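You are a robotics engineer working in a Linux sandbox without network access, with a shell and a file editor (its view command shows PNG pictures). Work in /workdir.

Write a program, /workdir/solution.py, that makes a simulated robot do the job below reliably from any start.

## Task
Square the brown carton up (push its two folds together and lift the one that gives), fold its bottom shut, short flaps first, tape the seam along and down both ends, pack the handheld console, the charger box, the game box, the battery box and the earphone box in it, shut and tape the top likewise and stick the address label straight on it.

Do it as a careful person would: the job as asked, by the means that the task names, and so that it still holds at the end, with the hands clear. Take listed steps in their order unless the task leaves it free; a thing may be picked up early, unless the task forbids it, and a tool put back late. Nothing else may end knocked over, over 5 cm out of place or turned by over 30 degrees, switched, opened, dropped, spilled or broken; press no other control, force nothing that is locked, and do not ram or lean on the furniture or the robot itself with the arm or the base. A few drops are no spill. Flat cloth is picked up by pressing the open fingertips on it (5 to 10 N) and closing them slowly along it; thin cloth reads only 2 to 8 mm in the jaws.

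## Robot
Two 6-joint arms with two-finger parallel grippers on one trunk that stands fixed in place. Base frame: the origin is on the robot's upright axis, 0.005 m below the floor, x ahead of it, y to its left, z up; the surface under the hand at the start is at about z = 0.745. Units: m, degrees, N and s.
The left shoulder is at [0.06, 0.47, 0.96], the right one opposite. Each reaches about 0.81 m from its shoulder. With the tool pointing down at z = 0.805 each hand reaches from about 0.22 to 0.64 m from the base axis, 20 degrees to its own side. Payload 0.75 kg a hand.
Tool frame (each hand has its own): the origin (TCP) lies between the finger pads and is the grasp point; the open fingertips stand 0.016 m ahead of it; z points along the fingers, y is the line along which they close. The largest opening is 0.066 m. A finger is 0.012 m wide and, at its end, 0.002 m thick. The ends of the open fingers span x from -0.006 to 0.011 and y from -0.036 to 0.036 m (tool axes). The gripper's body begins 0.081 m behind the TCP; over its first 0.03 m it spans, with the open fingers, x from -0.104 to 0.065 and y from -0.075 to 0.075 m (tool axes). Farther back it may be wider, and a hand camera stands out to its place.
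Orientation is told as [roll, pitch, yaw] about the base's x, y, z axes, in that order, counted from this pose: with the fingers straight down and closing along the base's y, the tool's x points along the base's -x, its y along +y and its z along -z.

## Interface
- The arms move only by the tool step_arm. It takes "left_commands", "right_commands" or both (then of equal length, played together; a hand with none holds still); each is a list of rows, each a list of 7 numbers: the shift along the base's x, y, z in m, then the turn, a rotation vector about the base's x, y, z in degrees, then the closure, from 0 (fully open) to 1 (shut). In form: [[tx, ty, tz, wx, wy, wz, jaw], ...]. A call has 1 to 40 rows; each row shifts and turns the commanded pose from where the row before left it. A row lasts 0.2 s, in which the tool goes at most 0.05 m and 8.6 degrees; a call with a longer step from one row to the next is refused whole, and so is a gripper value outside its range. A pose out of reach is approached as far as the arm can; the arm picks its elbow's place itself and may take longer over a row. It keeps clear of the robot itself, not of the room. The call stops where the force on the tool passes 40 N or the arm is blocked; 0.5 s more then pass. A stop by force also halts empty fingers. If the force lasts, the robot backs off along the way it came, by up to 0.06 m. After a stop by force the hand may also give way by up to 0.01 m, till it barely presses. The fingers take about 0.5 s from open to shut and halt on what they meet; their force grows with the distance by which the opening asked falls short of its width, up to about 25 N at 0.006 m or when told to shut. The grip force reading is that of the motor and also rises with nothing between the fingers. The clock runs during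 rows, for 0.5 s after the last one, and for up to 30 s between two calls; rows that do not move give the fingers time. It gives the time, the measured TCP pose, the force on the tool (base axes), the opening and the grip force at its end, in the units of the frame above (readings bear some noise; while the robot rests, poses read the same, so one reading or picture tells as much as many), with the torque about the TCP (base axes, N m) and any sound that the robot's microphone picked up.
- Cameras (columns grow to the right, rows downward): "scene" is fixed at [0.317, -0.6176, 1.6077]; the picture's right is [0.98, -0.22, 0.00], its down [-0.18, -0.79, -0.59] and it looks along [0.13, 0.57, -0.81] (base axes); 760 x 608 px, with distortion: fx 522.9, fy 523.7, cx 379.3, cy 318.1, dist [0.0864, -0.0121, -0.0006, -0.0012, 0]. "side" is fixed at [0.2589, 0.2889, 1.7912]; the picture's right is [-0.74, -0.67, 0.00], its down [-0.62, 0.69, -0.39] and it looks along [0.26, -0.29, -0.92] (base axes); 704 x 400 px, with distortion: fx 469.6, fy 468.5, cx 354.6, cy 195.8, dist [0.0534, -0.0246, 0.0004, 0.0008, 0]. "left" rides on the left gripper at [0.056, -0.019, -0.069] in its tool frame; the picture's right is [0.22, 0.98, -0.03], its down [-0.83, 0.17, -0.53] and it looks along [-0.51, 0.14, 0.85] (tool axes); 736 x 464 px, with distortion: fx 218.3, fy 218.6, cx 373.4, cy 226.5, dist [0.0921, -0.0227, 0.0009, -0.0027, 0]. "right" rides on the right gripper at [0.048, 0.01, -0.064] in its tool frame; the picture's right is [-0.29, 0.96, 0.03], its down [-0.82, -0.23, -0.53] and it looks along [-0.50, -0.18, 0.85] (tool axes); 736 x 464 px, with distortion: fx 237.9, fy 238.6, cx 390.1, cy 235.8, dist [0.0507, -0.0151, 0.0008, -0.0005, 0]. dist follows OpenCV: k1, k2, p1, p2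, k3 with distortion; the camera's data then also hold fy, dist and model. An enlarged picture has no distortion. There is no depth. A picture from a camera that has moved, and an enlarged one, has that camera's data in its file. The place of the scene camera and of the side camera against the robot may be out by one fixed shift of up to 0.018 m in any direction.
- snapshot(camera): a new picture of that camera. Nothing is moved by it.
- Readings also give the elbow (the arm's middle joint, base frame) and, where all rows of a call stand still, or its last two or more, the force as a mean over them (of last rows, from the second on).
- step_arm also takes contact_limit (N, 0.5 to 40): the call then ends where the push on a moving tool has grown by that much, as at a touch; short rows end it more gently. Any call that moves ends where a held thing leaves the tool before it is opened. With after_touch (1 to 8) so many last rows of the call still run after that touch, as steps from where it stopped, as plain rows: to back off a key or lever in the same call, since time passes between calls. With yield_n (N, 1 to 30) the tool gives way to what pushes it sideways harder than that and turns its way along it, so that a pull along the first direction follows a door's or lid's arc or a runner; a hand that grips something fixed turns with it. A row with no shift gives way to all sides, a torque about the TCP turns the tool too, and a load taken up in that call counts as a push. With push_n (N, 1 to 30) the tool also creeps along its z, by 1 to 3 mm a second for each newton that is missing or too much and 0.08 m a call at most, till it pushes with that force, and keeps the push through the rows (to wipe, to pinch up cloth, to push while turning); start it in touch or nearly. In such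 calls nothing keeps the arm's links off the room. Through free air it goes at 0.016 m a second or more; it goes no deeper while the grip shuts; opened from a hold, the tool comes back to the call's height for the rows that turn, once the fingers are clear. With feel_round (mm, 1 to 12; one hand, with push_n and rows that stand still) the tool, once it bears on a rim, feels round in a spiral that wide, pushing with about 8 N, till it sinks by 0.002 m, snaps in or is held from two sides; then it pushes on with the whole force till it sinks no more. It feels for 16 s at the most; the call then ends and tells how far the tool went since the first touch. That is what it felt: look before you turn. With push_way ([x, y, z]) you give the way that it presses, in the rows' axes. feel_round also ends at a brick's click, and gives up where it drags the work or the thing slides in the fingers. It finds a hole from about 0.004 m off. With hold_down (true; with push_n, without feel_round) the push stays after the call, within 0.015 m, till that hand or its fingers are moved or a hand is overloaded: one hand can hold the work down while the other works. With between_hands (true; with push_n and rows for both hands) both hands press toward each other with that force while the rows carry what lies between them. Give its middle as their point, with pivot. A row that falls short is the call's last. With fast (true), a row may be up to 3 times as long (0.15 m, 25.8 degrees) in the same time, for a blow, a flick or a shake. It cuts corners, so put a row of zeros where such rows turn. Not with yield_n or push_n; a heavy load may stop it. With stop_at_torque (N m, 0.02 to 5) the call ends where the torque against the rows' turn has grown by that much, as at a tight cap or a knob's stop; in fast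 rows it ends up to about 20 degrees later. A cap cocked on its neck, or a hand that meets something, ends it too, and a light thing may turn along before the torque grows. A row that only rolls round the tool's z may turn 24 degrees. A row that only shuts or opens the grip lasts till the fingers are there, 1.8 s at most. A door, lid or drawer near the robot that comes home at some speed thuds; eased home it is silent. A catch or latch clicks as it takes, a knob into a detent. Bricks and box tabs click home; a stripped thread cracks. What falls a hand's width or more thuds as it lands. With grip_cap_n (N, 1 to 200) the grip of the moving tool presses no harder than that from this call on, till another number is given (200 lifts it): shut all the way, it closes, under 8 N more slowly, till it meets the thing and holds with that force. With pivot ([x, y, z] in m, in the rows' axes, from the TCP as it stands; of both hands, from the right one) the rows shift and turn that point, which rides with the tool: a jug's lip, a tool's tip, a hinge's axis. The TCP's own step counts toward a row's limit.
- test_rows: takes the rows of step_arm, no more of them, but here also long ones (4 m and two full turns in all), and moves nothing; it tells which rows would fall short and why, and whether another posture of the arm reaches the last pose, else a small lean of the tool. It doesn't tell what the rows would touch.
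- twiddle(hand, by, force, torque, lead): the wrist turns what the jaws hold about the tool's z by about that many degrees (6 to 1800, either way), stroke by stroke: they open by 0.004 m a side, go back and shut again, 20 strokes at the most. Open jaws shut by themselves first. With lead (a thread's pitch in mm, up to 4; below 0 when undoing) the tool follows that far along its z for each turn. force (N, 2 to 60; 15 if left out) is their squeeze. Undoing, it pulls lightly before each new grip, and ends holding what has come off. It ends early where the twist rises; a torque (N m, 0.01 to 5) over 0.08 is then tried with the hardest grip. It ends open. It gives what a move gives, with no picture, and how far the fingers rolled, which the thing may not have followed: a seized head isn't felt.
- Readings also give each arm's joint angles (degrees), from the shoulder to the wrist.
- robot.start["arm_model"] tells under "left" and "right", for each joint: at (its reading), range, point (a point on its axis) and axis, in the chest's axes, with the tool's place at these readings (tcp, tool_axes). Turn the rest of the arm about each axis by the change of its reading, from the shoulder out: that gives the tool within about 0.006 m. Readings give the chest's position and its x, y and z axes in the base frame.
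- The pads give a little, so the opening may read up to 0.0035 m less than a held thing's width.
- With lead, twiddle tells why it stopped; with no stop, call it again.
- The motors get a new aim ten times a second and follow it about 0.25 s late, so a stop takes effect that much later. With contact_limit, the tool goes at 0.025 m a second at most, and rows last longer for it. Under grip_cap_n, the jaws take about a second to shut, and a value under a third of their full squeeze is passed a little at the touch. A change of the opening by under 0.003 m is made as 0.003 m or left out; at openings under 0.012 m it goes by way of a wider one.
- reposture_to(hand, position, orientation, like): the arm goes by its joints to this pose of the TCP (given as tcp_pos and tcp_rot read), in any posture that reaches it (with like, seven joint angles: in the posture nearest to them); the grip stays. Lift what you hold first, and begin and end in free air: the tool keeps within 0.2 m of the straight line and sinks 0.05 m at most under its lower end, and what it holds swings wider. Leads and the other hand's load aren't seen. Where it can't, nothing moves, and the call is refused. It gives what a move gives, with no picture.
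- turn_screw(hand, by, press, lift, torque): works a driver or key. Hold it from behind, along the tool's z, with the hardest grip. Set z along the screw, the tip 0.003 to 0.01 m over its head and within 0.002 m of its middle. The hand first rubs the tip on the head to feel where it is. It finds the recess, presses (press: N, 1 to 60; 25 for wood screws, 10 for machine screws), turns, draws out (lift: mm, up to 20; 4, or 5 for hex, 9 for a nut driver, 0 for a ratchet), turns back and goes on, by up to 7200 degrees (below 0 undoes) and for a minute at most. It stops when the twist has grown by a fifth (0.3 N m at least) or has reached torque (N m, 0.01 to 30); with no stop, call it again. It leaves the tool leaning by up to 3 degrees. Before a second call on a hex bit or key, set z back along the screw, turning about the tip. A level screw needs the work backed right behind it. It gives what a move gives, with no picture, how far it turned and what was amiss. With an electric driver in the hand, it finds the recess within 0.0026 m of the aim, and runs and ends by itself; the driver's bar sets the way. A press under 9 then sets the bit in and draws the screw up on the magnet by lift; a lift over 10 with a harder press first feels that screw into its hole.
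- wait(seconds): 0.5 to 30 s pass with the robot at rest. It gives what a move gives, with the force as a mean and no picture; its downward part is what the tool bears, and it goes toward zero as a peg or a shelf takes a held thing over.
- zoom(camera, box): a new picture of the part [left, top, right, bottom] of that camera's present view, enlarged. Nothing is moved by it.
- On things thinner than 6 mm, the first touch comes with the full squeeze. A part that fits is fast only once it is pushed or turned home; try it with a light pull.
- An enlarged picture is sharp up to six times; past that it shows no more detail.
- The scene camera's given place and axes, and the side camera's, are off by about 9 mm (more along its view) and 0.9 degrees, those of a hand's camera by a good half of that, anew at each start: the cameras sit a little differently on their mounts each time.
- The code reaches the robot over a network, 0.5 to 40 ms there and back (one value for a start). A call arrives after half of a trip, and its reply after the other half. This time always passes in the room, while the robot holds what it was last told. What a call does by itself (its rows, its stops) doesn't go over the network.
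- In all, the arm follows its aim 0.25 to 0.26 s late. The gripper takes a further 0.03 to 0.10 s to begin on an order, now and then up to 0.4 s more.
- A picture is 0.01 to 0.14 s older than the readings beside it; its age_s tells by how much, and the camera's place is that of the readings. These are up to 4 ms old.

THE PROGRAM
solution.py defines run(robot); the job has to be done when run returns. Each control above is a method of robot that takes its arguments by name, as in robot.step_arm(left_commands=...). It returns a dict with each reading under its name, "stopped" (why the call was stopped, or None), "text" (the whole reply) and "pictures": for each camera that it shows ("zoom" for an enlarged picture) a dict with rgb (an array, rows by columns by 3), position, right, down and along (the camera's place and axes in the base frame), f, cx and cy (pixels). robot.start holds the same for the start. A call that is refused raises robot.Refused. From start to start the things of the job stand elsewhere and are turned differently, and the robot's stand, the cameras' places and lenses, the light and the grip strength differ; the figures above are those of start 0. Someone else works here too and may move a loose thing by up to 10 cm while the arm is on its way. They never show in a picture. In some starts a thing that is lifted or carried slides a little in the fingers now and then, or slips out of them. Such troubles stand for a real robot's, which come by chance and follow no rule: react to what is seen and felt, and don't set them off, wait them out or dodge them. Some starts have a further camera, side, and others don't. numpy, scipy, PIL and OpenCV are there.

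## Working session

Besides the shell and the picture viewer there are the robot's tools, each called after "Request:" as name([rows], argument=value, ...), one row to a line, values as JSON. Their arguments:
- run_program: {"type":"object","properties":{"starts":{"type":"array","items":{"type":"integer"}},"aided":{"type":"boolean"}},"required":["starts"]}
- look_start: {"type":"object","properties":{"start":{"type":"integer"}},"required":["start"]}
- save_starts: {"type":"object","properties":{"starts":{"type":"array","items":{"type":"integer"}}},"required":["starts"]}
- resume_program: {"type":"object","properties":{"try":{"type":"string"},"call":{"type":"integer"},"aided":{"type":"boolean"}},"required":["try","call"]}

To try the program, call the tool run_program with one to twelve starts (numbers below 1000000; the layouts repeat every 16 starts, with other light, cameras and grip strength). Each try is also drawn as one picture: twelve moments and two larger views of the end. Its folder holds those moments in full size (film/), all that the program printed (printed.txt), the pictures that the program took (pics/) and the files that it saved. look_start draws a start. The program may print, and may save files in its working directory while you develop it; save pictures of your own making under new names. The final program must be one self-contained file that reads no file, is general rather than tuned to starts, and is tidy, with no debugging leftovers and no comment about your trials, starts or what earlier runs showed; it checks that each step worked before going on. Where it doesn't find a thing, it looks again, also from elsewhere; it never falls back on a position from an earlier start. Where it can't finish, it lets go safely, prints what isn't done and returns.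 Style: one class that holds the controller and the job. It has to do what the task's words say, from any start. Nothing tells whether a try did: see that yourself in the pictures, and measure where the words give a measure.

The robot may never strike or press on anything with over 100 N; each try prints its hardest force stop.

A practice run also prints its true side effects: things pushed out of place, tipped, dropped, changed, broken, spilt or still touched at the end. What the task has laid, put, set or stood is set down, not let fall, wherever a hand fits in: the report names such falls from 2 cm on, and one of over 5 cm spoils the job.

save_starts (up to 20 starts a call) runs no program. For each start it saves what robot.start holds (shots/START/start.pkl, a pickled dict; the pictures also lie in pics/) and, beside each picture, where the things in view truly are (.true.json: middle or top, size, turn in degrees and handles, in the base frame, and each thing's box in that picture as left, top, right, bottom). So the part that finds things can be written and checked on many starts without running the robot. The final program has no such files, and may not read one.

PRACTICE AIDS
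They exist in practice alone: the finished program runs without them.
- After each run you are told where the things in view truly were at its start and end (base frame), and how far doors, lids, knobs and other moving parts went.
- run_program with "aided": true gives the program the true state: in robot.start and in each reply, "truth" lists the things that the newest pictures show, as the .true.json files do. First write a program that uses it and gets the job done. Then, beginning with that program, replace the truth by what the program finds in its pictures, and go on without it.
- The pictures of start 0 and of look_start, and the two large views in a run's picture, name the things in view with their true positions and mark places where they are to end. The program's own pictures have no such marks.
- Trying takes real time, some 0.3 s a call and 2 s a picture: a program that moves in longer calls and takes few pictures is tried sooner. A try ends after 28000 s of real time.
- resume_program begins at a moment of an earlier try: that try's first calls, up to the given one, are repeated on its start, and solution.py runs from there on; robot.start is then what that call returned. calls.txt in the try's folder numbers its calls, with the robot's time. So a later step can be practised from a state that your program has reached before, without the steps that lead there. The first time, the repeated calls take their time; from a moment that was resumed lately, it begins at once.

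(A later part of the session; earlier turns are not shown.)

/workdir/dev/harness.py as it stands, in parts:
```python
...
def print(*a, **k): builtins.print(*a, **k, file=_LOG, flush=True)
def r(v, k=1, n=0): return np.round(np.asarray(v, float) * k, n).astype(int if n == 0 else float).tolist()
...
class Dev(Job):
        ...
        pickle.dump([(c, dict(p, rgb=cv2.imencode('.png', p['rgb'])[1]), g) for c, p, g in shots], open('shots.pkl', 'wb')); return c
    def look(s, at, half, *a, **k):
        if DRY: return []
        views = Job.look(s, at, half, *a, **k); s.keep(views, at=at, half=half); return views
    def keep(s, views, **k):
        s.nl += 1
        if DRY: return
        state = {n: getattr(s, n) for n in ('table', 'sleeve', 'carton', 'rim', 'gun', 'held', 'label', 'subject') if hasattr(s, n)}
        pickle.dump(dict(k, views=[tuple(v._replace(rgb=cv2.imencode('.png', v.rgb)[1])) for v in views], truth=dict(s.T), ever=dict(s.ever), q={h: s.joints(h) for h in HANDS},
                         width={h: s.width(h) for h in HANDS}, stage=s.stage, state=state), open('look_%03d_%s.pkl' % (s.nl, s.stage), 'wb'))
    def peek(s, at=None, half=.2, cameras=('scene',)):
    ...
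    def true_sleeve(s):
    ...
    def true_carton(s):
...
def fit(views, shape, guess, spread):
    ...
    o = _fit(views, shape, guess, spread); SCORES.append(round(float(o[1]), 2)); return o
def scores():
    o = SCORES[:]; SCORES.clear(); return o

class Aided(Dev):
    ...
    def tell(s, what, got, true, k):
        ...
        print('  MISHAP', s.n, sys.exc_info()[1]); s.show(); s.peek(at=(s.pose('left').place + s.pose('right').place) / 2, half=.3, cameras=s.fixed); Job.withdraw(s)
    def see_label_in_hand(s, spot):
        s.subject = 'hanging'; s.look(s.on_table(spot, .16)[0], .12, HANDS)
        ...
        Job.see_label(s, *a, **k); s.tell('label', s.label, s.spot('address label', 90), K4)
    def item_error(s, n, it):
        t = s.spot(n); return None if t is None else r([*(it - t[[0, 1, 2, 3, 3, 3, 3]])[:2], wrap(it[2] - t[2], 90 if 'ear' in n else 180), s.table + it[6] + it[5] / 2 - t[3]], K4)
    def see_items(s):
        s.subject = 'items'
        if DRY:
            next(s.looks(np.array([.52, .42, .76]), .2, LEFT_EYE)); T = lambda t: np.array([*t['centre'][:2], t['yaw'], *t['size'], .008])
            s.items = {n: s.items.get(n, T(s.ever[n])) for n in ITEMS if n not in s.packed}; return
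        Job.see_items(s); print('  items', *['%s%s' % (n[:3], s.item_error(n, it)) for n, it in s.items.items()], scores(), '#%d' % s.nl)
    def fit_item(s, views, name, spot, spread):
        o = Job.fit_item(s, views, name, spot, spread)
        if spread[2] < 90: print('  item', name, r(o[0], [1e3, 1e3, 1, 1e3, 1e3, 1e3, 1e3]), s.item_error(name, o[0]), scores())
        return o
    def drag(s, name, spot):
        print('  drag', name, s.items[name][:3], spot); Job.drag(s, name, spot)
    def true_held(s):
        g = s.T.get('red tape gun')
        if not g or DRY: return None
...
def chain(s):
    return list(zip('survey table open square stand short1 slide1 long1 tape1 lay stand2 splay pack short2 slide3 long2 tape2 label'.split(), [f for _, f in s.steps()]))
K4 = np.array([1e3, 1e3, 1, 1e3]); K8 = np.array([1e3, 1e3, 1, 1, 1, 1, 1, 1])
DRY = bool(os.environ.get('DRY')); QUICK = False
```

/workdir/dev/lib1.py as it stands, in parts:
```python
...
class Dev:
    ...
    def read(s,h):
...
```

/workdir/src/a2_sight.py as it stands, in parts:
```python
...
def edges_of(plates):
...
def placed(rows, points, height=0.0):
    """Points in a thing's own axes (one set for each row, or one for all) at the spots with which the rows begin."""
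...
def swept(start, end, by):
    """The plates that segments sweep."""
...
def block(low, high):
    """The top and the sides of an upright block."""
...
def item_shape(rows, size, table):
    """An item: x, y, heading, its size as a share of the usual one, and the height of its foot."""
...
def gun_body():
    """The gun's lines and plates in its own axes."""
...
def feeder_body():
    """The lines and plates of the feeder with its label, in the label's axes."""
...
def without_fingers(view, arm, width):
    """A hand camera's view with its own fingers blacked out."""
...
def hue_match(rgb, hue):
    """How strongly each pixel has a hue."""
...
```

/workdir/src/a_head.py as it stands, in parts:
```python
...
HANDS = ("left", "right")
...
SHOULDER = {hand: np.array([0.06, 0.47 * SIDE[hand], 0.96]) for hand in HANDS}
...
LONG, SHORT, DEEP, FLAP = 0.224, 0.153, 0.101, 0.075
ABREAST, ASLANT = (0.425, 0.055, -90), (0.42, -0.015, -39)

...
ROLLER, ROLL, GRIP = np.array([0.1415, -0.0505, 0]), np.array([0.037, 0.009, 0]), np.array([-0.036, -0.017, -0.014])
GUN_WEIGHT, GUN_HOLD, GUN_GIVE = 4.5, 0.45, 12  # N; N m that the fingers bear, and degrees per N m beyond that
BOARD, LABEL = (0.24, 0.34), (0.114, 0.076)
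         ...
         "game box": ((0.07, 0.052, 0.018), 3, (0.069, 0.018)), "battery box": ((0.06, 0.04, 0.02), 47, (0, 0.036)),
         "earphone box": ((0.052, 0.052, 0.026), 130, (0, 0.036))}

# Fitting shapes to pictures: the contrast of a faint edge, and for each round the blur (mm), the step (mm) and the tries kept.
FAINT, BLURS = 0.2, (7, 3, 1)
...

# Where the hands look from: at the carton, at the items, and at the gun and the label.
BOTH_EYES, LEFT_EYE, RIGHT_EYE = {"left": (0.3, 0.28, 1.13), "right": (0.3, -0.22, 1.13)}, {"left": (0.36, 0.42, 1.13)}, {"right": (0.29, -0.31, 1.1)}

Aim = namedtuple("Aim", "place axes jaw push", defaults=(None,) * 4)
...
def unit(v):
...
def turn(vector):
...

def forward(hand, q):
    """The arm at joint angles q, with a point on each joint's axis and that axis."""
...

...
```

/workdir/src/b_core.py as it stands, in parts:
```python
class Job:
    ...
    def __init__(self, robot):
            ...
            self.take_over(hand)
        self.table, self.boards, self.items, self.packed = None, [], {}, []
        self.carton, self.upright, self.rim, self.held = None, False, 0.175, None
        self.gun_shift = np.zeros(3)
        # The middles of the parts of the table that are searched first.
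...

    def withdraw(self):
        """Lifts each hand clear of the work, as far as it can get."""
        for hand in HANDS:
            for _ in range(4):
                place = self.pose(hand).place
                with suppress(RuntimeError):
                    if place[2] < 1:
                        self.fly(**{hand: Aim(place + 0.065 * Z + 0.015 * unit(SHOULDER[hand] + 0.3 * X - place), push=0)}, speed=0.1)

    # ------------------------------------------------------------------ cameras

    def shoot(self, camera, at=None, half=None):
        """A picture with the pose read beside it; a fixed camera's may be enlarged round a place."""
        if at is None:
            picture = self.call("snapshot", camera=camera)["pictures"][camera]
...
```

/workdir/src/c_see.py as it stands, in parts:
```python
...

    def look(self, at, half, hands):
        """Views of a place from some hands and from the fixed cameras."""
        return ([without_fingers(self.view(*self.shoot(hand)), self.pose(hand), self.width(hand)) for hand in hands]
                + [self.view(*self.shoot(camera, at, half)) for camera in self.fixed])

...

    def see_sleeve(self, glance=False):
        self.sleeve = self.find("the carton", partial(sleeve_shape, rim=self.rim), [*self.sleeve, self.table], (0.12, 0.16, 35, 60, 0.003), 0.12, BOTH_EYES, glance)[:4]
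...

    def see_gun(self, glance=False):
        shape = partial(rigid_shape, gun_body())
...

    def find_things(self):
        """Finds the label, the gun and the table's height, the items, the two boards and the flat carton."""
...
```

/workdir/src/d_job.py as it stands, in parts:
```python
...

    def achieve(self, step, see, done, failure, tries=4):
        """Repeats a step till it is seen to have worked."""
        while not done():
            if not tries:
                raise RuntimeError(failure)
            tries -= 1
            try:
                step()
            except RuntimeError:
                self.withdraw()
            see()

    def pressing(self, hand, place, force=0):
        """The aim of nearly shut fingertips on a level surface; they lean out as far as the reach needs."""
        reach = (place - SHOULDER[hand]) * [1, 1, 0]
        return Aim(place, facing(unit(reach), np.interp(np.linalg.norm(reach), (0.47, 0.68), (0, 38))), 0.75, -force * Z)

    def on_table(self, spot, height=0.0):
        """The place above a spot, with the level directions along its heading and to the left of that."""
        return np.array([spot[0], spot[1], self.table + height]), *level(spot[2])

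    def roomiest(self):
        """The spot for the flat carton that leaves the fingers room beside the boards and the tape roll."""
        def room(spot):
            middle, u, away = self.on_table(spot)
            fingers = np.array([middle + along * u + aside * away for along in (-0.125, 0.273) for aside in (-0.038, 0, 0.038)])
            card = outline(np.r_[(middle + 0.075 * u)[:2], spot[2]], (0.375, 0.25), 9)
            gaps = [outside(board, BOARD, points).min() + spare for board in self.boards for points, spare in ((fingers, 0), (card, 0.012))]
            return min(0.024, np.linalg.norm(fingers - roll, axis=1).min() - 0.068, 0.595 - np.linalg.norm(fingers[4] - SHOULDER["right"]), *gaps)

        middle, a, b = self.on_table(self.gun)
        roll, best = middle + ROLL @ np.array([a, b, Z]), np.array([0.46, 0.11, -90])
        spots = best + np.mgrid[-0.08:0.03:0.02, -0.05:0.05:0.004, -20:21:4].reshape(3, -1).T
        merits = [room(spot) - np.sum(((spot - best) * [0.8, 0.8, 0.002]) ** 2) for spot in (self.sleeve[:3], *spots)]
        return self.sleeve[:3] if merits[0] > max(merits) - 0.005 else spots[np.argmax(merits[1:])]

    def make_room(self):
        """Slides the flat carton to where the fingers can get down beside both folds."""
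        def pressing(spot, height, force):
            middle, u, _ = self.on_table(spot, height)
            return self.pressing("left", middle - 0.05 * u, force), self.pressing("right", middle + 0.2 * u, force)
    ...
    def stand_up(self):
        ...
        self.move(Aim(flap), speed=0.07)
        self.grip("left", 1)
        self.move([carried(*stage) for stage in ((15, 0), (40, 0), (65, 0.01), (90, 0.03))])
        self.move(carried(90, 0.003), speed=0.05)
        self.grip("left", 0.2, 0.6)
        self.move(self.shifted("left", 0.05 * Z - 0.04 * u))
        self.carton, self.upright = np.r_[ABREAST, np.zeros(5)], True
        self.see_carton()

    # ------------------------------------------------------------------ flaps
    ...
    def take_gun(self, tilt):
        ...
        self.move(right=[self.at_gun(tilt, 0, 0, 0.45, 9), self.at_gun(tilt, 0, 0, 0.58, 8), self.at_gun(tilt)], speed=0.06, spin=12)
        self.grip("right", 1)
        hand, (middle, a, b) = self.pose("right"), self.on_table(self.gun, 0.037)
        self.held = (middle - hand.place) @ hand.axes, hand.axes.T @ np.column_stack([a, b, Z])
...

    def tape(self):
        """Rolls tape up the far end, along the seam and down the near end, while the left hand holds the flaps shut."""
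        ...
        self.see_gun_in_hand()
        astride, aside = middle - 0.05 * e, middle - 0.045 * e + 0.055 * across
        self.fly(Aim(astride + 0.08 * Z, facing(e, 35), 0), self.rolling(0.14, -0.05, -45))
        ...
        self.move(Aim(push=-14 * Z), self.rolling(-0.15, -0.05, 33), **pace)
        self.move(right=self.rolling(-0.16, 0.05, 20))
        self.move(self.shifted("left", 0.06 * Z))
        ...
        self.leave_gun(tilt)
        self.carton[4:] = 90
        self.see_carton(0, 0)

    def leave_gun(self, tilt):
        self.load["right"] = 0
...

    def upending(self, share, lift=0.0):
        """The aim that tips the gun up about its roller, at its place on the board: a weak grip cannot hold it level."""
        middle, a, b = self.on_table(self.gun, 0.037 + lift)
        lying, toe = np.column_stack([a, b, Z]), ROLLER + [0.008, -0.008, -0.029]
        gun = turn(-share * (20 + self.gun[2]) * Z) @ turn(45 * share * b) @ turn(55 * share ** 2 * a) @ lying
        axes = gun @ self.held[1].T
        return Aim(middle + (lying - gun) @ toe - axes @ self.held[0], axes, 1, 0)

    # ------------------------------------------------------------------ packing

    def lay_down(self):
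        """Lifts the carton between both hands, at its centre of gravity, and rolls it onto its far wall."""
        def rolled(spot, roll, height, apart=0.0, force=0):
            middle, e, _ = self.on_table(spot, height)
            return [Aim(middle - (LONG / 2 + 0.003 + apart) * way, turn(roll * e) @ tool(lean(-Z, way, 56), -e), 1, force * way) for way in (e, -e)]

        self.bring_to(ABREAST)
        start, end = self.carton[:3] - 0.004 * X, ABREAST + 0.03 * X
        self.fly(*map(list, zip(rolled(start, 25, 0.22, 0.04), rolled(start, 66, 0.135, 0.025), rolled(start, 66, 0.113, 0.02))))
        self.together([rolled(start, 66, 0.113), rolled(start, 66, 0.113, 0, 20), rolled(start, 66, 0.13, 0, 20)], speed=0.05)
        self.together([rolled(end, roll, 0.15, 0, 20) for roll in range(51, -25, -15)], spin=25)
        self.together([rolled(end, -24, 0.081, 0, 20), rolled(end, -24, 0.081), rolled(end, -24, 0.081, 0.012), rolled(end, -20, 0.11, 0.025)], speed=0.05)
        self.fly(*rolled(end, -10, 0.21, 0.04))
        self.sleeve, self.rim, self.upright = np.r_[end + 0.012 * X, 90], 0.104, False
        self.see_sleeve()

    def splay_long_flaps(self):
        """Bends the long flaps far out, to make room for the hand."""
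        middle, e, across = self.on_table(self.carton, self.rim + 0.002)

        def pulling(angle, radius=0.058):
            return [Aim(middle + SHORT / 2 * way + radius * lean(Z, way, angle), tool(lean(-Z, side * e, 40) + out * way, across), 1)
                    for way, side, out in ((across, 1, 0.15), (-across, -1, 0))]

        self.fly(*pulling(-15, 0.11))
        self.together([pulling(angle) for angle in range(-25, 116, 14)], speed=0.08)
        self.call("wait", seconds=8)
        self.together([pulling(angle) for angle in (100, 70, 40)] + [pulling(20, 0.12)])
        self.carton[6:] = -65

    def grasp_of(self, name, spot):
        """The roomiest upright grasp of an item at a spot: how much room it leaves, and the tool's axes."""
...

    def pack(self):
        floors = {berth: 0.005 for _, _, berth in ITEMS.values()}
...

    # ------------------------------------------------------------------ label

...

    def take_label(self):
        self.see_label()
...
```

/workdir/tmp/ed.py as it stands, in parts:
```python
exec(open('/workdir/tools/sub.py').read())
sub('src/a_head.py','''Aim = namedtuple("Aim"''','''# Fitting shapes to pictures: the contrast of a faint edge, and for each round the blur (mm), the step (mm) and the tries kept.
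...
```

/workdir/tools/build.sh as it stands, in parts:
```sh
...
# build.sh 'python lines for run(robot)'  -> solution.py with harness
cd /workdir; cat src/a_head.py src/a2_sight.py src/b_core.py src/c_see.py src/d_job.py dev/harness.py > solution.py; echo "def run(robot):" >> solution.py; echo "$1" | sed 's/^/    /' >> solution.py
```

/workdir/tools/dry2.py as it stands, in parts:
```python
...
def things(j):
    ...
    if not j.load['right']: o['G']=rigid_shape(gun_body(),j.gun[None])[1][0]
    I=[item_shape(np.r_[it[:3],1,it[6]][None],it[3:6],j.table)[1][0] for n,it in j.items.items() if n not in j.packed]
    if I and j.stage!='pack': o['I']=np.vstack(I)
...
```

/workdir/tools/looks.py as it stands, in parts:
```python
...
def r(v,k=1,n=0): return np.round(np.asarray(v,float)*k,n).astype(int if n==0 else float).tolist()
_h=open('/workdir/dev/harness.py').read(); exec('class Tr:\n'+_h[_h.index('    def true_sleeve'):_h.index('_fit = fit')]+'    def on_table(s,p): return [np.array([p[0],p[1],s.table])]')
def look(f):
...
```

View /workdir/tmp/v.png

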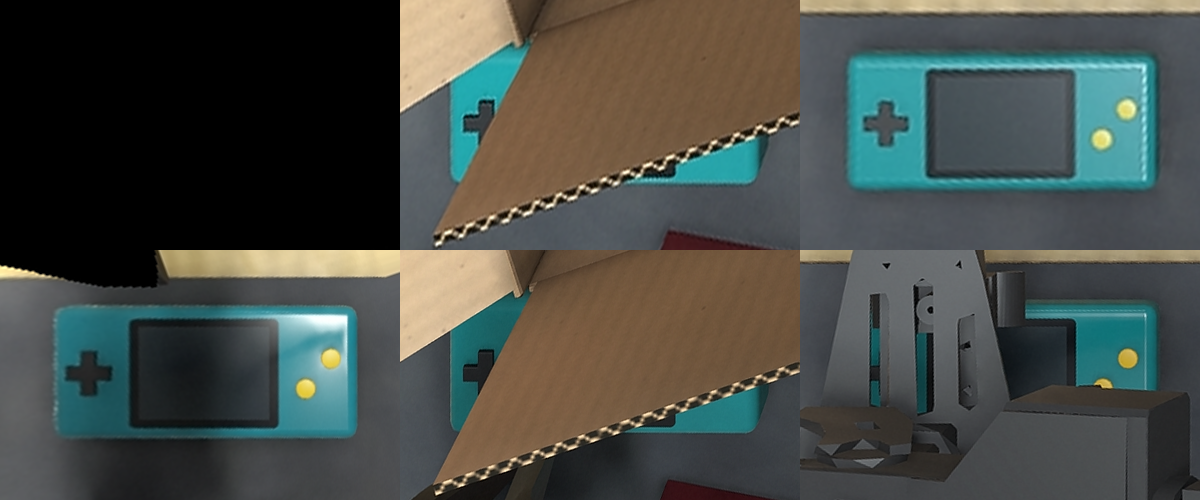

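```bash
cd /workdir && cp -r src tmp/src_083 && cat > tmp/e.py <<'E'
exec(open('/workdir/tools/sub.py').read())
# ---------------- sight
method('src/a2_sight.py','''def item_shape(rows, name, table):
    """An item: x, y, heading, its size as a share of the usual one, and the height of its foot."""
    plates = block((-0.5, -0.5, 0), (0.5, 0.5, 1))
    if "console" in name:
        plates = np.vstack([plates * [1, 1, 0.7] + 0.15 * Z, *[plates[:1] * SCREEN] * 2])
    plates = placed(rows, np.multiply.outer(rows[:, 3], plates * ITEMS[name][0]), table + rows[:, 4])
    return edges_of(plates), plates


def patches(views, hue, middle, half, count):
    """The places (x, y) of the strongest patches of a hue in a level rectangle."""
    points = grid(middle, X, Y, *half, 0.003)
    strength = sum(hue_match(rgb, hue) * seen for rgb, seen in (resample(view, points) for view in views))
    strength = cv2.GaussianBlur(strength, None, 6) - cv2.GaussianBlur(strength, None, 16)
    peaks = (strength == cv2.dilate(strength, np.ones((25, 25)))) & (strength >= 0.4 * strength.max())
    return points[peaks][np.argsort(-strength[peaks])[:count], :2]


def label_shape(rows):
    """A label that droops from its near end: x, y and heading as if it lay level, its height, its droop and its roll."""
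    slopes = rows[:, 4:5] * (1 - np.linspace(1, 0, 6) ** 3)
    spine = np.cumsum(np.pad(LABEL[0] / 6 * lean(X, -Z, slopes), ((0, 0), (1, 0), (0, 0))), 1) - LABEL[0] / 2 * X
    across = LABEL[1] * lean(Y, -Z, rows[:, 5:6])
    plates = placed(rows, swept(spine[:, :-1] - across / 2, spine[:, 1:] - across / 2, across), rows[:, 3])
    return edges_of(plates)[:, [3, 21, *range(0, 24, 2)]], plates


def tape_contrast(view, places, normals, across):
    """By how much the colour at places along a strip differs from that on both sides of it; 0 where the view does not show them."""
    rgb, seen = resample(view, places[:, None] + np.add.outer([-0.042, 0, 0.042], np.linspace(-0.01, 0.01, 9)).reshape(-1, 1) * across)
    bands = np.log(rgb.reshape(len(places), 3, -1, 3).mean(2) + 15)
    bands += 1.5 * (bands - bands.mean(2, keepdims=True))
    shown = (seen & rgb.any(2)).all(1) & (np.sum(unit(view.place - places) * normals, 1) > 0.15)
    return shown * np.linalg.norm(bands[:, ::2] - bands[:, 1:2], axis=2).min(1)
''')
sub('src/a_head.py','''"earphone box": ((0.052, 0.052, 0.026), 130, (0, 0.036))}
''','''"earphone box": ((0.052, 0.052, 0.026), 130, (0, 0.036))}
SCREEN = (0.485, 0.79, 1)  # the console's screen, as shares of its size
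''','''ABREAST, ASLANT =''','''TALL, LOW = 0.175, 0.104  # the height of its rim when it stands on open flaps, and on shut ones
ABREAST, ASLANT =''')
# ---------------- core
sub('src/b_core.py',"self.table, self.boards, self.items, self.packed = None, [], {}, []","self.table, self.boards, self.items, self.packed = None, [], {}, {}",
"self.carton, self.upright, self.rim, self.held = None, False, 0.175, None\n        self.gun_shift = np.zeros(3)",
"self.carton, self.upright, self.rim, self.taped = None, False, TALL, {TALL: False, LOW: False}\n        self.held, self.gun_shift, self.label_miss = None, np.zeros(3), None")
method('src/b_core.py','''    def withdraw(self):
        """Sets down what each hand holds and lifts it clear of the work, as far as it can get."""
        for hand in HANDS:
            with suppress(RuntimeError):
                while self.load[hand] and self.width(hand) > 0.001 and self.force(hand)[2] < 6 and self.pose(hand).place[2] > self.table + 0.012:
                    self.move(**{hand: self.shifted(hand, -0.008 * Z)})
            with suppress(RuntimeError):
                self.release(hand)
            for _ in range(4):
                place = self.pose(hand).place
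                with suppress(RuntimeError):
                    if place[2] < 1:
                        self.fly(**{hand: Aim(place + 0.065 * Z + 0.01 * unit(SHOULDER[hand] + 0.3 * X - place), push=0)}, speed=0.1)
''')
sub('src/b_core.py','''    def withdraw(self):''','''    def clasp(self, hand, what, width, slack, squeeze=200):
        """Shuts the hand on a thing that should be about so wide."""
        self.squeeze = squeeze
        self.grip(hand, 1, 1.2)
        if abs(self.width(hand) - width) > slack:
            raise RuntimeError(f"the {hand} hand has missed {what}")
        self.load[hand] = 1

    def release(self, hand):
        self.load[hand], self.squeeze = 0, 200
        self.grip(hand, max(0.0, 1 - (self.width(hand) + 0.011) / 0.066))

    def withdraw(self):''')
# ---------------- seeing
s=open('/workdir/src/c_see.py').read()
s=s[:s.index('    def see_gun(self')]+'''    def see_rest(self):
        """Finds out whether the squared carton lies or stands, and on which end."""
        rim = LOW if self.taped[TALL] else TALL
        ends = [(rim, 0)] + [(TALL, 90)] * self.taped[TALL]
        for views, wider in self.looks(self.on_table(ABREAST, 0.09)[0], 0.2, BOTH_EYES):
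            reach = (0.12 + wider, 0.12 + wider, 35)
            fits = [fit(views, partial(sleeve_shape, rim=rim), [*self.sleeve, self.table], (*reach, 15, 0.003))]
            fits += [fit(views, partial(carton_shape, table=self.table, rim=height), [*ABREAST, 0] + [flaps] * 4, (*reach, 15, 10, 10, 10, 10)) for height, flaps in ends]
            best = np.argmax([score for _, score in fits])
            found, score = fits[best]
            if score > 0.14:
                if best:
                    self.carton, self.rim, self.upright = found, ends[best - 1][0], True
                else:
                    self.sleeve, self.rim, self.upright = found[:4], rim, False
                return
        raise RuntimeError("the carton is not to be seen")

    def see_tape(self):
        """Looks whether tape lies all along the seam and down both ends."""
        self.see_carton(long=50)
        middle, e, across = self.on_table(self.carton, self.rim)
        self.fly(right=self.vantage("right", middle + 0.22 * e - 0.09 * across + 0.14 * Z, middle + 0.08 * e))
        places = [(middle + along * e + 0.004 * Z, Z) for along in np.linspace(-0.103, 0.103, 15)]
        places += [(middle + (LONG / 2 + 0.002) * way - depth * Z, way) for way in (e, -e) for depth in (0.008, 0.023, 0.038)]
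        contrasts = [tape_contrast(self.eye_view(hand), *map(np.array, zip(*places)), across) for hand in HANDS]
        self.taped[self.rim] = bool(np.max(contrasts, 0).min() > 0.3)

    def see_gun(self, glance=False):
        shape = partial(rigid_shape, gun_body())
        self.gun = self.find("the tape gun", shape, self.gun, (0.14, 0.14, 35, 0.012), 0.22, RIGHT_EYE, glance)

    def see_label(self, glance=False):
        shape = partial(rigid_shape, feeder_body())
        self.label = self.find("the label", shape, self.label, (0.14, 0.14, 35, 0.015), 0.3, RIGHT_EYE, glance)

    def fit_item(self, views, name, guess, spread):
        """An item's spot, scale and foot height near a guess, and the fit's score."""
        return fit(views, partial(item_shape, name=name, table=self.table), guess, spread)

    def see_items(self):
        """Finds the items that are still to be packed, from more and more places."""
        self.items, views, at = {}, [], np.array([0.5, 0.35, self.table + 0.025])
        for sweep, targets in enumerate(SWEEPS):
            if len(self.items) + len(self.packed) == len(ITEMS):
                return
            for target in targets:
                self.fly(self.vantage("left", np.array([0.2 + 0.3 * target[0], 0.21 + 0.5 * target[1], 1.13]), np.r_[target, at[2]]))
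                views.append(self.eye_view("left"))
            fixed = self.look(at + 0.05 * Y, 0.27 + 0.1 * sweep, [])
            for name, (size, hue, _) in ITEMS.items():
                if name not in (*self.packed, *self.items):
                    spots, reach = patches(views + fixed, hue, at, (0.33, 0.35 + 0.15 * sweep), 3), 0.025 + size[0] / 8
                    fits = [self.fit_item(views + fixed, name, (*spot, 0, 1, 0.005), (reach, reach, 90, 0.1, 0.006)) for spot in spots]
                    item, score = max(fits, key=lambda found: found[1])
                    if score > 0.25:
                        self.items[name] = item
        if not self.items:
            raise RuntimeError("an item is not to be seen")

    def see_packing(self):
        """Finds the carton, which items are in it, and where the others are."""
        self.see_carton()
        middle, e, across = self.on_table(self.carton, 0.03)
        self.fly(self.vantage("left", middle - 0.06 * e + 0.33 * Z, middle))
        rgb, _ = resample(self.eye_view("left"), grid(middle, e, across, LONG / 2, SHORT / 2, 0.002))
        self.shares = {name[:3]: round(float(cv2.blur(hue_match(rgb, ITEMS[name][1]), (12, 12)).max()), 2) for name in ITEMS}
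        for name, item in self.items.items():
            if cv2.blur(hue_match(rgb, ITEMS[name][1]), (12, 12)).max() > 0.2:
                self.packed[name] = size_of(name, item)[2]
        self.see_items()

'''+s[s.index('    def find_things'):]
open('/workdir/src/c_see.py','w').write(s)
method('src/c_see.py','''    def look(self, at, half, hands):
        """Views of a place from some hands and from the fixed cameras."""
        return [self.eye_view(hand) for hand in hands] + [self.view(*self.shoot(camera, at, half)) for camera in self.fixed]
''')
sub('src/c_see.py','''    def look(self,''','''    def eye_view(self, hand):
        return without_fingers(self.view(*self.shoot(hand)), self.pose(hand), self.width(hand))

    def look(self,''')
sub('src/a_head.py','''# Where the hands look from: at the carton, at the items, and at the gun and the label.
BOTH_EYES, LEFT_EYE, RIGHT_EYE = {"left": (0.3, 0.28, 1.13), "right": (0.3, -0.22, 1.13)}, {"left": (0.36, 0.42, 1.13)}, {"right": (0.29, -0.31, 1.1)}
''','''# Where the hands look from at the carton, and at the gun and the label; and the places at which the left one looks for items.
BOTH_EYES, LEFT_EYE, RIGHT_EYE = {"left": (0.3, 0.28, 1.13), "right": (0.3, -0.22, 1.13)}, {"left": (0.36, 0.42, 1.13)}, {"right": (0.29, -0.31, 1.1)}
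SWEEPS = [((0.52, 0.32), (0.52, 0.5)), ((0.36, 0.5), (0.34, 0.2), (0.6, 0.16)), ((0.5, 0.68), (0.3, 0), (0.6, -0.08))]
''','''def forward(hand, q):''','''def size_of(name, item):
    return item[3] * np.array(ITEMS[name][0])


def forward(hand, q):''')
# ---------------- job
method('src/d_job.py','''    def achieve(self, step, see, done, failure, tries=4):
        """Repeats a step till it is seen to have worked."""
        while not done():
            if not tries:
                raise RuntimeError(failure)
            tries -= 1
            try:
                step()
            except RuntimeError as mishap:
                failure = str(mishap)
                self.withdraw()
            see()

    def grasp_of(self, name, spot):
        """The roomiest upright grasp of an item at a spot: how much room it leaves, and the tool's axes."""
        middle, size = self.on_table(spot, 0.012)[0], size_of(name, self.items[name])
        grasps = []
        for quarter in range(0, 4, 1 if size[0] == size[1] else 2):
            a, b = level(spot[2] + 90 * quarter)
            fingers = [middle + i * 0.012 * a + j * 0.045 * b for i in (-1, 1) for j in (-1, 1)]
            body = [middle + 0.115 * a, middle - 0.065 * a, middle + 0.08 * b, middle - 0.08 * b]
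            room = [(leeway(inverse("left", middle + lift * Z, tool(-Z, b))) - 4) / 500 for lift in (0, 0.07)]
            room += [middle[0] - 0.06 * abs(b[0]) - 0.215, outside(self.carton, (0.25, 0.32), body).min(), self.gap_to_others(name, fingers) + 0.01]
            grasps.append((min(room) + a[0] / 1000, tool(-Z, b)))
        return max(grasps, key=lambda grasp: grasp[0])

    def handy_spot(self, name):
        """The nearest spot at which an item can be grasped, and whether other items are in its way there."""
        item = self.items[name]
        if self.grasp_of(name, item)[0] > 0:
            return item[:3], False
        blocked = []
        for far in np.arange(0.02, 0.25, 0.02):
            if blocked and far > np.linalg.norm(blocked[0] - item[:3]) + 0.03:
                break
            for spot in item[:3] + far * level(np.arange(0, 360, 20))[0]:
                if self.grasp_of(name, spot)[0] > 0.012:
                    if all(self.gap_to_others(name, outline(at, size_of(name, item))) > 0 for at in np.linspace(spot, item[:3], 8, endpoint=False)):
                        return spot, False
                    blocked.append(spot)
        return (blocked + [item[:3]])[0], True

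    def drag(self, name, spot):
        """Slides an item to a spot under the left fingertips."""
        item = self.items[name]
        start, end = (self.on_table(at, item[4] + size_of(name, item)[2] + 0.004)[0] for at in (item, spot))
        self.fly([Aim(self.pose("left").place), self.pressing("left", start + 0.19 * Z - 0.1 * unit(start - SHOULDER["left"]) * [1, 1, 0]), self.pressing("left", start + 0.05 * Z)][1:])
        self.move([self.pressing("left", *stage) for stage in ((start, 0), (start, 5), (end, 5), (end, 0), (end + 0.05 * Z, 0))], speed=0.05)

    def pick(self, name):
        """Takes an item up in the left hand."""
        def over(height, jaw=0.0):
            item = self.items[name]
            return Aim(self.on_table(item, item[4] + self.grasp_height(name) + height)[0], turn((item[2] - first) * Z) @ axes, jaw)

        first, axes = self.items[name][2], self.grasp_of(name, self.items[name])[1]
        self.fly([over(0.17), over(0.065)])
        self.items[name], score = self.fit_item([self.eye_view("left")], name, self.items[name], (0.015, 0.015, 12, 0.02, 0.001))
        if score < 0.25:
            raise RuntimeError(f"the {name} is no longer where it was")
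        self.fly(over(0.035), speed=0.08)
        self.move(over(0), speed=0.04)
        if self.pose("left").place[2] > over(0.005).place[2]:
            raise RuntimeError(f"the fingers are not down beside the {name}")
        self.clasp("left", f"the {name}", size_of(name, self.items[name])[1], 0.007, 14)
        self.move(over(0.065, 1), speed=0.08)

    def stow(self, name):
        """Sets the held item down in its berth. In an end berth the hand leans, to clear the short flap."""
        along, aside = ITEMS[name][2]
        floor = 0.004 + sum(height for other, height in self.packed.items() if ITEMS[other][2] == (along, aside))
        middle, e, across = self.on_table(self.carton, self.grasp_height(name))

        def over(along, height, tilt, share=1.0):
            return Aim(middle + along * e + share * aside * across + height * Z, tool(lean(-Z, e, tilt), -e))

        tilt = 24 * np.sign(along)
        way_in = [over(-0.03, 0.21, 15, 0), over(-0.01, 0.15, 0, 0.3), over(0.95 * along, 0.105, tilt, 0.6), over(along, floor + 0.04, tilt)]
        self.fly([Aim(middle - 0.25 * e + 0.21 * Z), way_in[0]])
        self.move(way_in[1:], speed=0.08)
        self.move(over(along, floor + abs(tilt) / 1600, tilt), speed=0.04)
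        self.release("left")
        self.move(way_in[::-1])
''')
s=open('/workdir/src/d_job.py').read()
s=s.replace('''[Aim(self.pose("left").place), self.pressing("left", start + 0.19 * Z - 0.1 * unit(start - SHOULDER["left"]) * [1, 1, 0]), self.pressing("left", start + 0.05 * Z)][1:]''','''self.pressing("left", start + 0.06 * Z)''')
i=s.index('    def pack(self)'); j=s.index('    # ------------------------------------------------------------------ label')
s=s[:i]+'''    def pack_next(self):
        """Packs an item that can be grasped, or slides one to where it can."""
        spots = {name: self.handy_spot(name) for name in self.items}
        name = min(spots, key=lambda name: spots[name][1])
        if np.any(spots[name][0] != self.items[name][:3]):
            self.drag(name, spots[name][0])
        else:
            self.pick(name)
            self.stow(name)

'''+s[j:]
s=s.replace('''    def grasp_of(self''','''    def grasp_height(self, name):
        """How far above an item's foot the fingertips take it."""
        return max(0.006, size_of(name, self.items[name])[2] - 0.016)

    def gap_to_others(self, name, points):
        return min((outside(item, size_of(other, item), points).min() for other, item in self.items.items() if other != name), default=1)

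    def grasp_of(self''')
i=s.index('    def tape(self)'); j=s.index('        astride, aside =')
s=s[:i]+'''    def upending(self, share, lift=0.0):
        """The aim that tips the gun up about its roller, at its place on the board: a weak grip cannot hold it level."""
        middle, a, b = self.on_table(self.gun, 0.037 + lift)
        lying, toe = np.column_stack([a, b, Z]), ROLLER + [0.008, -0.008, -0.029]
        gun = turn(-share * (20 + self.gun[2]) * Z) @ turn(45 * share * b) @ turn(55 * share ** 2 * a) @ lying
        axes = gun @ self.held[1].T
        return Aim(middle + (lying - gun) @ toe - axes @ self.held[0], axes, 1, 0)

    def tape(self):
        """Fetches the gun, tapes the seam and lays the gun back."""
        tilt = 28 if self.rim == TALL else 34
        self.bring_to(ASLANT)
        self.see_gun()
        handy = np.r_[self.gun[:2] + max(0, 0.425 - self.gun[0]) * level(self.gun[2])[0][:2], min(self.gun[2], 3)]
        if handy[0] > self.gun[0] + 0.008 or handy[2] < self.gun[2] - 5:
            self.shift_gun(handy - self.gun[:3])
        self.take_gun(tilt)
        self.move(right=[self.upending(share) for share in np.linspace(0.2, 1, 5)], spin=25)
        self.load["right"] = GUN_WEIGHT
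        try:
            self.move(right=self.upending(1, 0.1))
            self.fly(right=self.rolling(0.16, 0.02, -15))
            self.see_gun_in_hand()
            self.roll_tape()
        finally:
            if self.width("right") > 0.015:
                self.return_gun(tilt)

    def return_gun(self, tilt):
        hand, (middle, e, _) = self.pose("right"), self.on_table(self.carton)
        along = (hand.place + hand.axes @ (self.held[0] + self.held[1] @ ROLLER) - middle) @ e
        self.move(right=self.rolling(along, 0.05, np.interp(along, (-0.15, 0.15), (20, -10))))
        self.fly(self.shifted("left", 0.07 * Z + 0.03 * Y))
        self.fly(right=[self.rolling(0.15, 0.06, -10), self.upending(1, 0.1), self.upending(1, 0.02)])
        self.load["right"] = GUN_WEIGHT / 2
        self.move(right=[self.upending(share, 0.004) for share in np.linspace(1, 0, 6)], speed=0.06, spin=25)
        self.leave_gun(tilt)

    def roll_tape(self):
        """Rolls tape up the far end, along the seam and down the near end, while the left hand holds the flaps shut."""
        middle, e, across = self.on_table(self.carton, self.rim + 0.006)
'''+s[j:]
i=s.index('        self.move(right=self.rolling(-0.16, 0.05, 20))'); j=s.index('    def leave_gun')
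s=s[:i]+'''        self.carton[4:] = 90

'''+s[j:]
i=s.rindex('    def upending'); j=s.index('    # ------------------------------------------------------------------ packing')
s=s[:i]+s[j:]
i=s.index('    def take_label')
s=s[:i]+'''    def label_spot(self):
        return self.carton[:3] - 0.029 * level(self.carton[2])[1]

    def fetch_label(self):
        """Peels the label off its feeder and holds it over its place."""
        self.see_label()
        pitch = np.interp(self.label[0], (0.28, 0.37), (44, 30))
        self.fly(right=[self.at_label(self.label, height, pitch, 0.04, 0) for height in (0.18, 0.12)])
        self.see_label(glance=True)
        self.fly(right=[self.at_label(self.label, height, pitch, 0.04, 0.65) for height in (0.12, 0.083)], speed=0.1)
        self.move(right=self.at_label(self.label, 0.083, pitch), speed=0.04)
        self.grip("right", 1)
        self.move(right=self.at_label(self.label, 0.14, pitch), speed=0.025)
        self.move(right=self.at_label(self.label, 0.26, 30))
        self.fly(right=[self.at_label((0.5, -0.28, -10), 0.26, 25), *[self.at_label(self.label_spot(), height, 6) for height in (0.24, 0.18)]], speed=0.12)

    def see_label_at(self, height, droop):
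        """How far (x, y, heading) from its place the label is, which hangs or lies at about that height; None if it is not there."""
        spot = self.label_spot()
        at = self.on_table(spot, height)[0]
        self.fly(self.vantage("left", at + [-0.02, 0.13, 0.2], at))
        found, score = fit(self.look(at, 0.12, ["left"]), label_shape, [*spot, at[2], droop, 0], (0.025, 0.025, 20, 0.006, droop, droop / 2))
        return found[:3] - spot if score > 0.3 else None

    def stick_label(self):
        """Lays the label along the seam, holds it with the left hand while the right lets go, and presses it down all over."""
        def see():
            self.label_miss = self.see_label_at(0.18, 22)

        self.achieve(self.fetch_label, see, lambda: self.label_miss is not None, "the label does not come off its feeder")
        spot, (middle, e, _) = self.label_spot() - self.label_miss, self.on_table(self.label_spot(), self.rim + 0.005)
        self.fly(Aim(middle + 0.04 * e + 0.11 * Z, facing(e, 30), 0.3), self.at_label(spot, 0.17, 6))
        self.move(right=self.at_label(spot, 0.12, 3), speed=0.03)
        self.move([Aim(middle + 0.04 * e), Aim(push=-6 * Z)], speed=0.05)
        self.grip("right", 0.85)
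        self.move(right=self.at_label(spot, 0.122, 6, 0.04), speed=0.02)
        self.fly(right=[self.at_label(spot, 0.14, 20, 0.06), self.at_label(spot + [0, -0.15, 0], 0.22, 45, 0.06)])
        for jaw, first in ((0.2, 0.048), (0.7, -0.048)):
            for along in np.linspace(first, -first, 7):
                self.move([self.shifted("left", 0.012 * Z), Aim(middle + along * e + 0.012 * Z, jaw=jaw), Aim(middle + along * e), Aim(push=-8 * Z)], speed=0.06)
        self.move(self.shifted("left", 0.06 * Z))
        self.see_carton(0, 0)
        miss = self.see_label_at(self.rim + 0.003, 0)
        if miss is None or abs(miss[2]) > 6:
            raise RuntimeError("the label does not lie straight on the carton")

    def tidy_up(self):
        """Slides the gun back to where it lay, if it had to be shifted, and takes the hands clear."""
        self.see_gun()
        self.achieve(lambda: self.shift_gun(-self.gun_shift), self.see_gun, lambda: np.hypot(*self.gun_shift[:2]) < 0.012, "the tape gun is out of place")

    # ------------------------------------------------------------------ the whole job

    def steps(self):
        """The names of the job's steps, each with what does it."""
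        def until(*arguments):
            return partial(self.achieve, *arguments)

        def shutting(end):
            yield f"fold the {end}'s short flaps", until(self.fold_short_flaps, partial(self.see_carton, short=90), lambda: min(self.carton[4:6]) > 70, "a short flap stays up")
            yield f"turn the {end}'s seam toward the gun", partial(self.bring_to, ASLANT)
            yield f"fold the {end}'s long flaps", until(self.fold_long_flaps, partial(self.see_carton, long=110), lambda: min(self.carton[6:]) > 25, "a long flap stays up")
            yield f"tape the {end}", until(self.tape, self.see_tape, lambda: self.taped[self.rim], "the tape has gaps", 3)

        yield "survey the room", self.survey
        yield "find the things", self.find_things
        yield "open the carton", until(self.open_sleeve, self.see_sleeve, lambda: self.sleeve[3] > 20, "the carton stays flat")
        yield "square it up", until(self.square_sleeve, self.see_sleeve, lambda: self.sleeve[3] > 78, "the walls spring back")
        yield "stand it up", until(self.stand_up, self.see_rest, lambda: self.upright, "the carton does not stand")
        yield from shutting("bottom")
        yield "turn it over", until(lambda: self.lay_down() if self.upright else self.stand_up(), self.see_rest, lambda: self.upright and self.rim == LOW, "the carton does not turn", 6)
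        yield "spread the top flaps", until(self.splay_long_flaps, partial(self.see_carton, long=70), lambda: max(self.carton[6:]) < -45, "a long flap stays up")
        yield "find the items", self.see_items
        yield "pack them", until(self.pack_next, self.see_packing, lambda: len(self.packed) == len(ITEMS), "an item does not go in", 18)
        yield from shutting("top")
        yield "stick the label on", self.stick_label
        yield "put the gun back", self.tidy_up

    def run(self):
        names, steps = zip(*self.steps())
        for done, step in enumerate(steps):
            try:
                step()
            except (RuntimeError, self.robot.Refused) as failure:
                print(f"Stopped because {failure}. Not done: {', '.join(names[done:])}.")
                self.withdraw()
                return
        print("The carton is packed, taped and labelled.")
'''
open('/workdir/src/d_job.py','w').write(s)
sub('src/d_job.py','''        self.grip("left", 1)
        self.move([carried''','''        self.clasp("left", "the flap", 0.004, 0.003)
        self.move([carried''','''        self.grip("left", 0.2, 0.6)
        self.move(self.shifted("left", 0.05 * Z - 0.04 * u))
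        self.carton, self.upright = np.r_[ABREAST, np.zeros(5)], True
        self.see_carton()
''','''        self.release("left")
        self.move(self.shifted("left", 0.05 * Z - 0.04 * u, 0.2))
''','''        self.sleeve, self.rim, self.upright = np.r_[end + 0.012 * X, 90], 0.104, False
        self.see_sleeve()
''','''        self.sleeve = np.r_[end + 0.012 * X, 90]
''','''        self.grip("right", 1)
        hand, (middle, a, b)''','''        self.clasp("right", "the tape gun", 0.0217, 0.003)
        hand, (middle, a, b)''')
# ---------------- harness
s=open('/workdir/dev/harness.py').read()
i=s.index('    def see_label_in_hand'); j=s.index('    def see_sleeve')
s=s[:i]+'''    def see_label_at(s, *a):
        s.subject = 'hanging'; o = Job.see_label_at(s, *a); t = s.spot('address label', 90)
        print('  hanging', None if o is None else r(o, K4[:3], 1), None if t is None else r(t[:3] - s.label_spot(), K4[:3]), scores(), '#%d' % s.nl); return o
    def clasp(s, hand, what, width, *a):
        if DRY: s.expect = width
        Job.clasp(s, hand, what, width, *a); print('  clasp', what, r([width, s.width(hand)], 1e3, 1))
    def release(s, hand):
        Job.release(s, hand); s.expect = 0
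    def see_rest(s):
        if DRY:
            next(s.looks(s.on_table(ABREAST, .09)[0], .2, BOTH_EYES)); s.upright = not s.upright; s.rim = LOW if s.taped[TALL] else TALL; s.carton = np.r_[ABREAST, np.zeros(5)]; return
        s.subject = 'rest'; Job.see_rest(s); s.tell(*(('stands', s.carton, s.true_carton(), K8) if s.upright else ('lies', s.sleeve, s.true_sleeve(), K8[:4])))
    def see_tape(s):
        CONTRAST.clear(); Job.see_tape(s); print('  tape', s.taped[s.rim], *[''.join('%x' % min(15, int(c * 10)) for c in cs) for cs in CONTRAST], '#%d' % s.nl)
        if DRY: s.taped[s.rim] = True
    def stow(s, name):
        Job.stow(s, name)
        if DRY: s.packed[name] = ITEMS[name][0][2]
    def see_packing(s):
        old = dict(s.packed)
        if DRY: s.keepitems, s.items = s.items, {}
        Job.see_packing(s); m, e, l = s.on_table(s.carton)
        print('  inside', *['%s%s' % kv for kv in s.shares.items()], *['%s%s/%d' % (n[:3], r(np.array([e, l, Z]) @ (s.ever[n]['centre'] - m), 1e3), s.ever[n]['tilt']) for n in s.packed if n not in old])
'''+s[j:]
i=s.index('    def item_error'); j=s.index('    def true_held')
s=s[:i]+'''    def item_error(s, n, it):
        t = s.spot(n); return None if t is None else r([*(it[:2] - t[:2]), wrap(it[2] - t[2], 90 if 'ear' in n else 180), s.table + it[4] + size_of(n, it)[2] / 2 - t[3]], K4)
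    def see_items(s):
        s.subject = 'items'
        if DRY:
            old = s.__dict__.get('keepitems', {}); T = lambda n, t: np.array([*t['centre'][:2], t['yaw'], t['size'][0] / ITEMS[n][0][0], .008])
            for t in SWEEPS[0]: s.fly(s.vantage('left', np.array([.2 + .3 * t[0], .21 + .5 * t[1], 1.13]), np.r_[t, .76]))
            s.items = {n: old.get(n, T(n, s.ever[n])) for n in ITEMS if n not in s.packed}; return
        Job.see_items(s); print('  items', *['%s%s' % (n[:3], s.item_error(n, it)) for n, it in s.items.items()], scores(), '#%d' % s.nl)
    def fit_item(s, views, name, spot, spread):
        o = Job.fit_item(s, views, name, spot, spread)
        if spread[2] < 90: print('  item', name, r(o[0], [1e3, 1e3, 1, 100, 1e3]), s.item_error(name, o[0]), scores())
        return o
    def drag(s, name, spot):
        print('  drag', name, s.items[name][:3], spot); Job.drag(s, name, spot); s.items[name][:3] = spot
'''+s[j:]
i=s.index('    def look(s'); j=s.index('    def keep')
s=s[:i]+'''    def look(s, at, half, *a, **k):
        if DRY: return []
        s.looking = True; views = Job.look(s, at, half, *a, **k); s.looking = False; s.keep(views, at=at, half=half); return views
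    looking = False
    def eye_view(s, hand):
        v = Job.eye_view(s, hand)
        if not s.looking: s.keep([v])
        return v
'''+s[j:]
s=s.replace("def scores():","_tc = tape_contrast; CONTRAST = []\ndef tape_contrast(*a):\n    CONTRAST.append(_tc(*a)); return CONTRAST[-1]\ndef scores():")
s=s.replace("lay stand2 splay pack","flip splay items pack").replace("tape2 label'","tape2 label tidy'")
open('/workdir/dev/harness.py','w').write(s)
sub('tools/dry2.py',"item_shape(np.r_[it[:3],1,it[6]][None],it[3:6],j.table)","item_shape(it[None],n,j.table)")
E
python3 tmp/e.py; tools/build.sh "s=Aided(robot); drive(s,chain(s),None,None,())" && for k in 12 3; do echo "## $k"; python3 tools/dry2.py $k 2>&1 | grep -E '^(!!|flip|tape|pack|label|tidy|t |Trace|[A-Z]|  )' | cut -c1-520; done; grep -E "MISHAP|Error" tmp/log.txt
```

```text
## 12
  File "/workdir/solution.py", line 855, in achieve
  File "/workdir/solution.py", line 1494, in see_tape
  File "/workdir/solution.py", line 782, in see_tape
  File "/workdir/solution.py", line 1416, in eye_view
  File "/workdir/solution.py", line 723, in eye_view
  File "/workdir/solution.py", line 403, in without_fingers
   99 l [327, 208, 1061] err [0, 0, 0] F [-8, 4, -4] w21.7/0 q3 92 r [507, -163, 989] err [0, 0, 0] F [1, 1, -2] w21.7/0 q3 11 backW=178 leftW=2 rightW=2 C[410, 162, 746] -71/0
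!! tape1 98 the right hand cannot get to [ 0.51 -0.16  0.99]
tape1 80f:lfingC0@2% 91f:lfingC9@7% rq3=11@98 rq5=21@64 rlim=6@98 rz=44@64 gap=41@79
t 253
## 3
  File "/workdir/solution.py", line 855, in achieve
  File "/workdir/solution.py", line 1494, in see_tape
  File "/workdir/solution.py", line 782, in see_tape
  File "/workdir/solution.py", line 1416, in eye_view
  File "/workdir/solution.py", line 723, in eye_view
  File "/workdir/solution.py", line 403, in without_fingers
   99 l [331, 222, 1062] err [0, 0, 0] F [-7, 4, -5] w21.7/0 q3 94 r [517, -162, 991] err [0, 0, 0] F [678710338, 374963968, 336040461] w21.7/0 q3 11 backW=178 leftW=2 C[487, 44, 751] -101/0
!! tape1 98 the right hand cannot get to [ 0.52 -0.16  0.99]
tape1 80f:lfingC0@2% 91f:lfingC9@7% lq3=51@80 rq3=11@98 rlim=8@98 rz=47@96 gap=41@79
t 253
```

```bash
cd /workdir && cat > tmp/e.py <<'E'
exec(open('/workdir/tools/sub.py').read())
sub('src/c_see.py',"middle + 0.22 * e - 0.09 * across + 0.14 * Z, middle + 0.08 * e","middle + 0.21 * e - 0.17 * across + 0.11 * Z, middle + 0.08 * e")
sub('dev/harness.py',"        v = Job.eye_view(s, hand)\n","        if DRY: return s.view(*s.first['scene'])\n        v = Job.eye_view(s, hand)\n")
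E
python3 tmp/e.py; tools/build.sh "s=Aided(robot); drive(s,chain(s),None,None,())" && for k in 12 3; do echo "## $k"; python3 tools/dry2.py $k 2>&1 | grep -E '^(!!|flip|tape|pack|label|tidy|t |Trace|[A-Z]|  )' | cut -c1-520; done; grep -E "MISHAP|Error" tmp/log.txt
```

```text
## 12
!! pack 135 the left hand cannot get to [0.39 0.13 0.99]
!! pack 149 the left hand cannot get to [0.39 0.13 0.99]
!! pack 163 the left hand cannot get to [0.39 0.13 0.99]
!! pack 177 the left hand cannot get to [0.39 0.13 0.99]
!! pack 191 the left hand cannot get to [0.39 0.13 0.99]
!! label 258 the left hand cannot get to [0.37 0.05 1.03]
!! label 282 the left hand cannot get to [0.39 0.03 0.97]
tape1 80f:lfingC0@2% 91f:lfingC9@7% rq5=21@64 rz=44@64 gap=41@79
flip 106:rbodyG7@39% lq5=18@112 lz=-10@109
pack 131:lbodyC0@100% 132:lbodyC0@8% 133:lbodyC1@2% 145:lbodyC0@93% 146:lbodyC1@8% 147:lbodyC3@3% 158:lbodyC11@100% 159:lbodyC0@67% 160:lbodyC1@8% 161:lbodyC0@4% 173:lbodyC1@87% 174:lbodyC4@8% 175:lbodyC2@3% 187:lbodyC8@100% 188:lbodyC8@8% lq3=11@135 lq5=21@182 llim=-12@135 lz=15@168
tape2 230f:lfingC0@2% 241f:lfingC9@7% rq5=19@225 rz=5@214 gap=39@229
label lq3=11@258 llim=1@258 rq5=20@280 rz=12@260 gap=40@282
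tidy lq3=21@283 gap=47@283
t 720
## 3
!! pack 127 the left hand cannot get to [0.41 0.13 1.  ]
!! pack 141 the left hand cannot get to [0.41 0.13 1.  ]
!! pack 147 the left hand cannot get to [0.41 0.13 1.  ]
!! pack 150 the left hand cannot get to [0.6  0.3  0.84]
!! pack 161 the left hand cannot get to [0.41 0.13 1.  ]
!! pack 175 the left hand cannot get to [0.41 0.13 1.  ]
!! pack 181 the left hand cannot get to [0.41 0.13 1.  ]
!! pack 195 the left hand cannot get to [0.41 0.13 1.  ]
!! pack 209 the left hand cannot get to [0.41 0.13 1.  ]
!! label 275 the left hand cannot get to [0.38 0.06 1.04]
tape1 80f:lfingC0@2% 91f:lfingC9@7% lq3=51@80 rz=47@96 gap=41@79
flip lq5=19@112 lz=-5@109
pack 137:lbodyC0@100% 138:lbodyC0@8% 139:lbodyC1@2% 157:lbodyC0@93% 158:lbodyC2@8% 159:lbodyC4@3% 170:lbodyC11@100% 171:lbodyC0@67% 172:lbodyC1@8% 173:lbodyC0@4% 191:lbodyC1@87% 192:lbodyC4@8% 193:lbodyC2@3% 205:lbodyC8@100% 206:lbodyC8@8% lq3=11@127 llim=-10@209
tape2 232:rbodyF11@100% 233:rbodyF11@6% 248f:lfingC0@2% 259f:lfingC9@7% 262:rbodyF11@100% 263:rbodyF11@8% rq5=20@246 rz=5@263 gap=39@247
label lq3=11@275 llim=1@275 rlim=4@280 rz=26@280 gap=29@298
tidy lq3=31@309 gap=35@299
t 771
```

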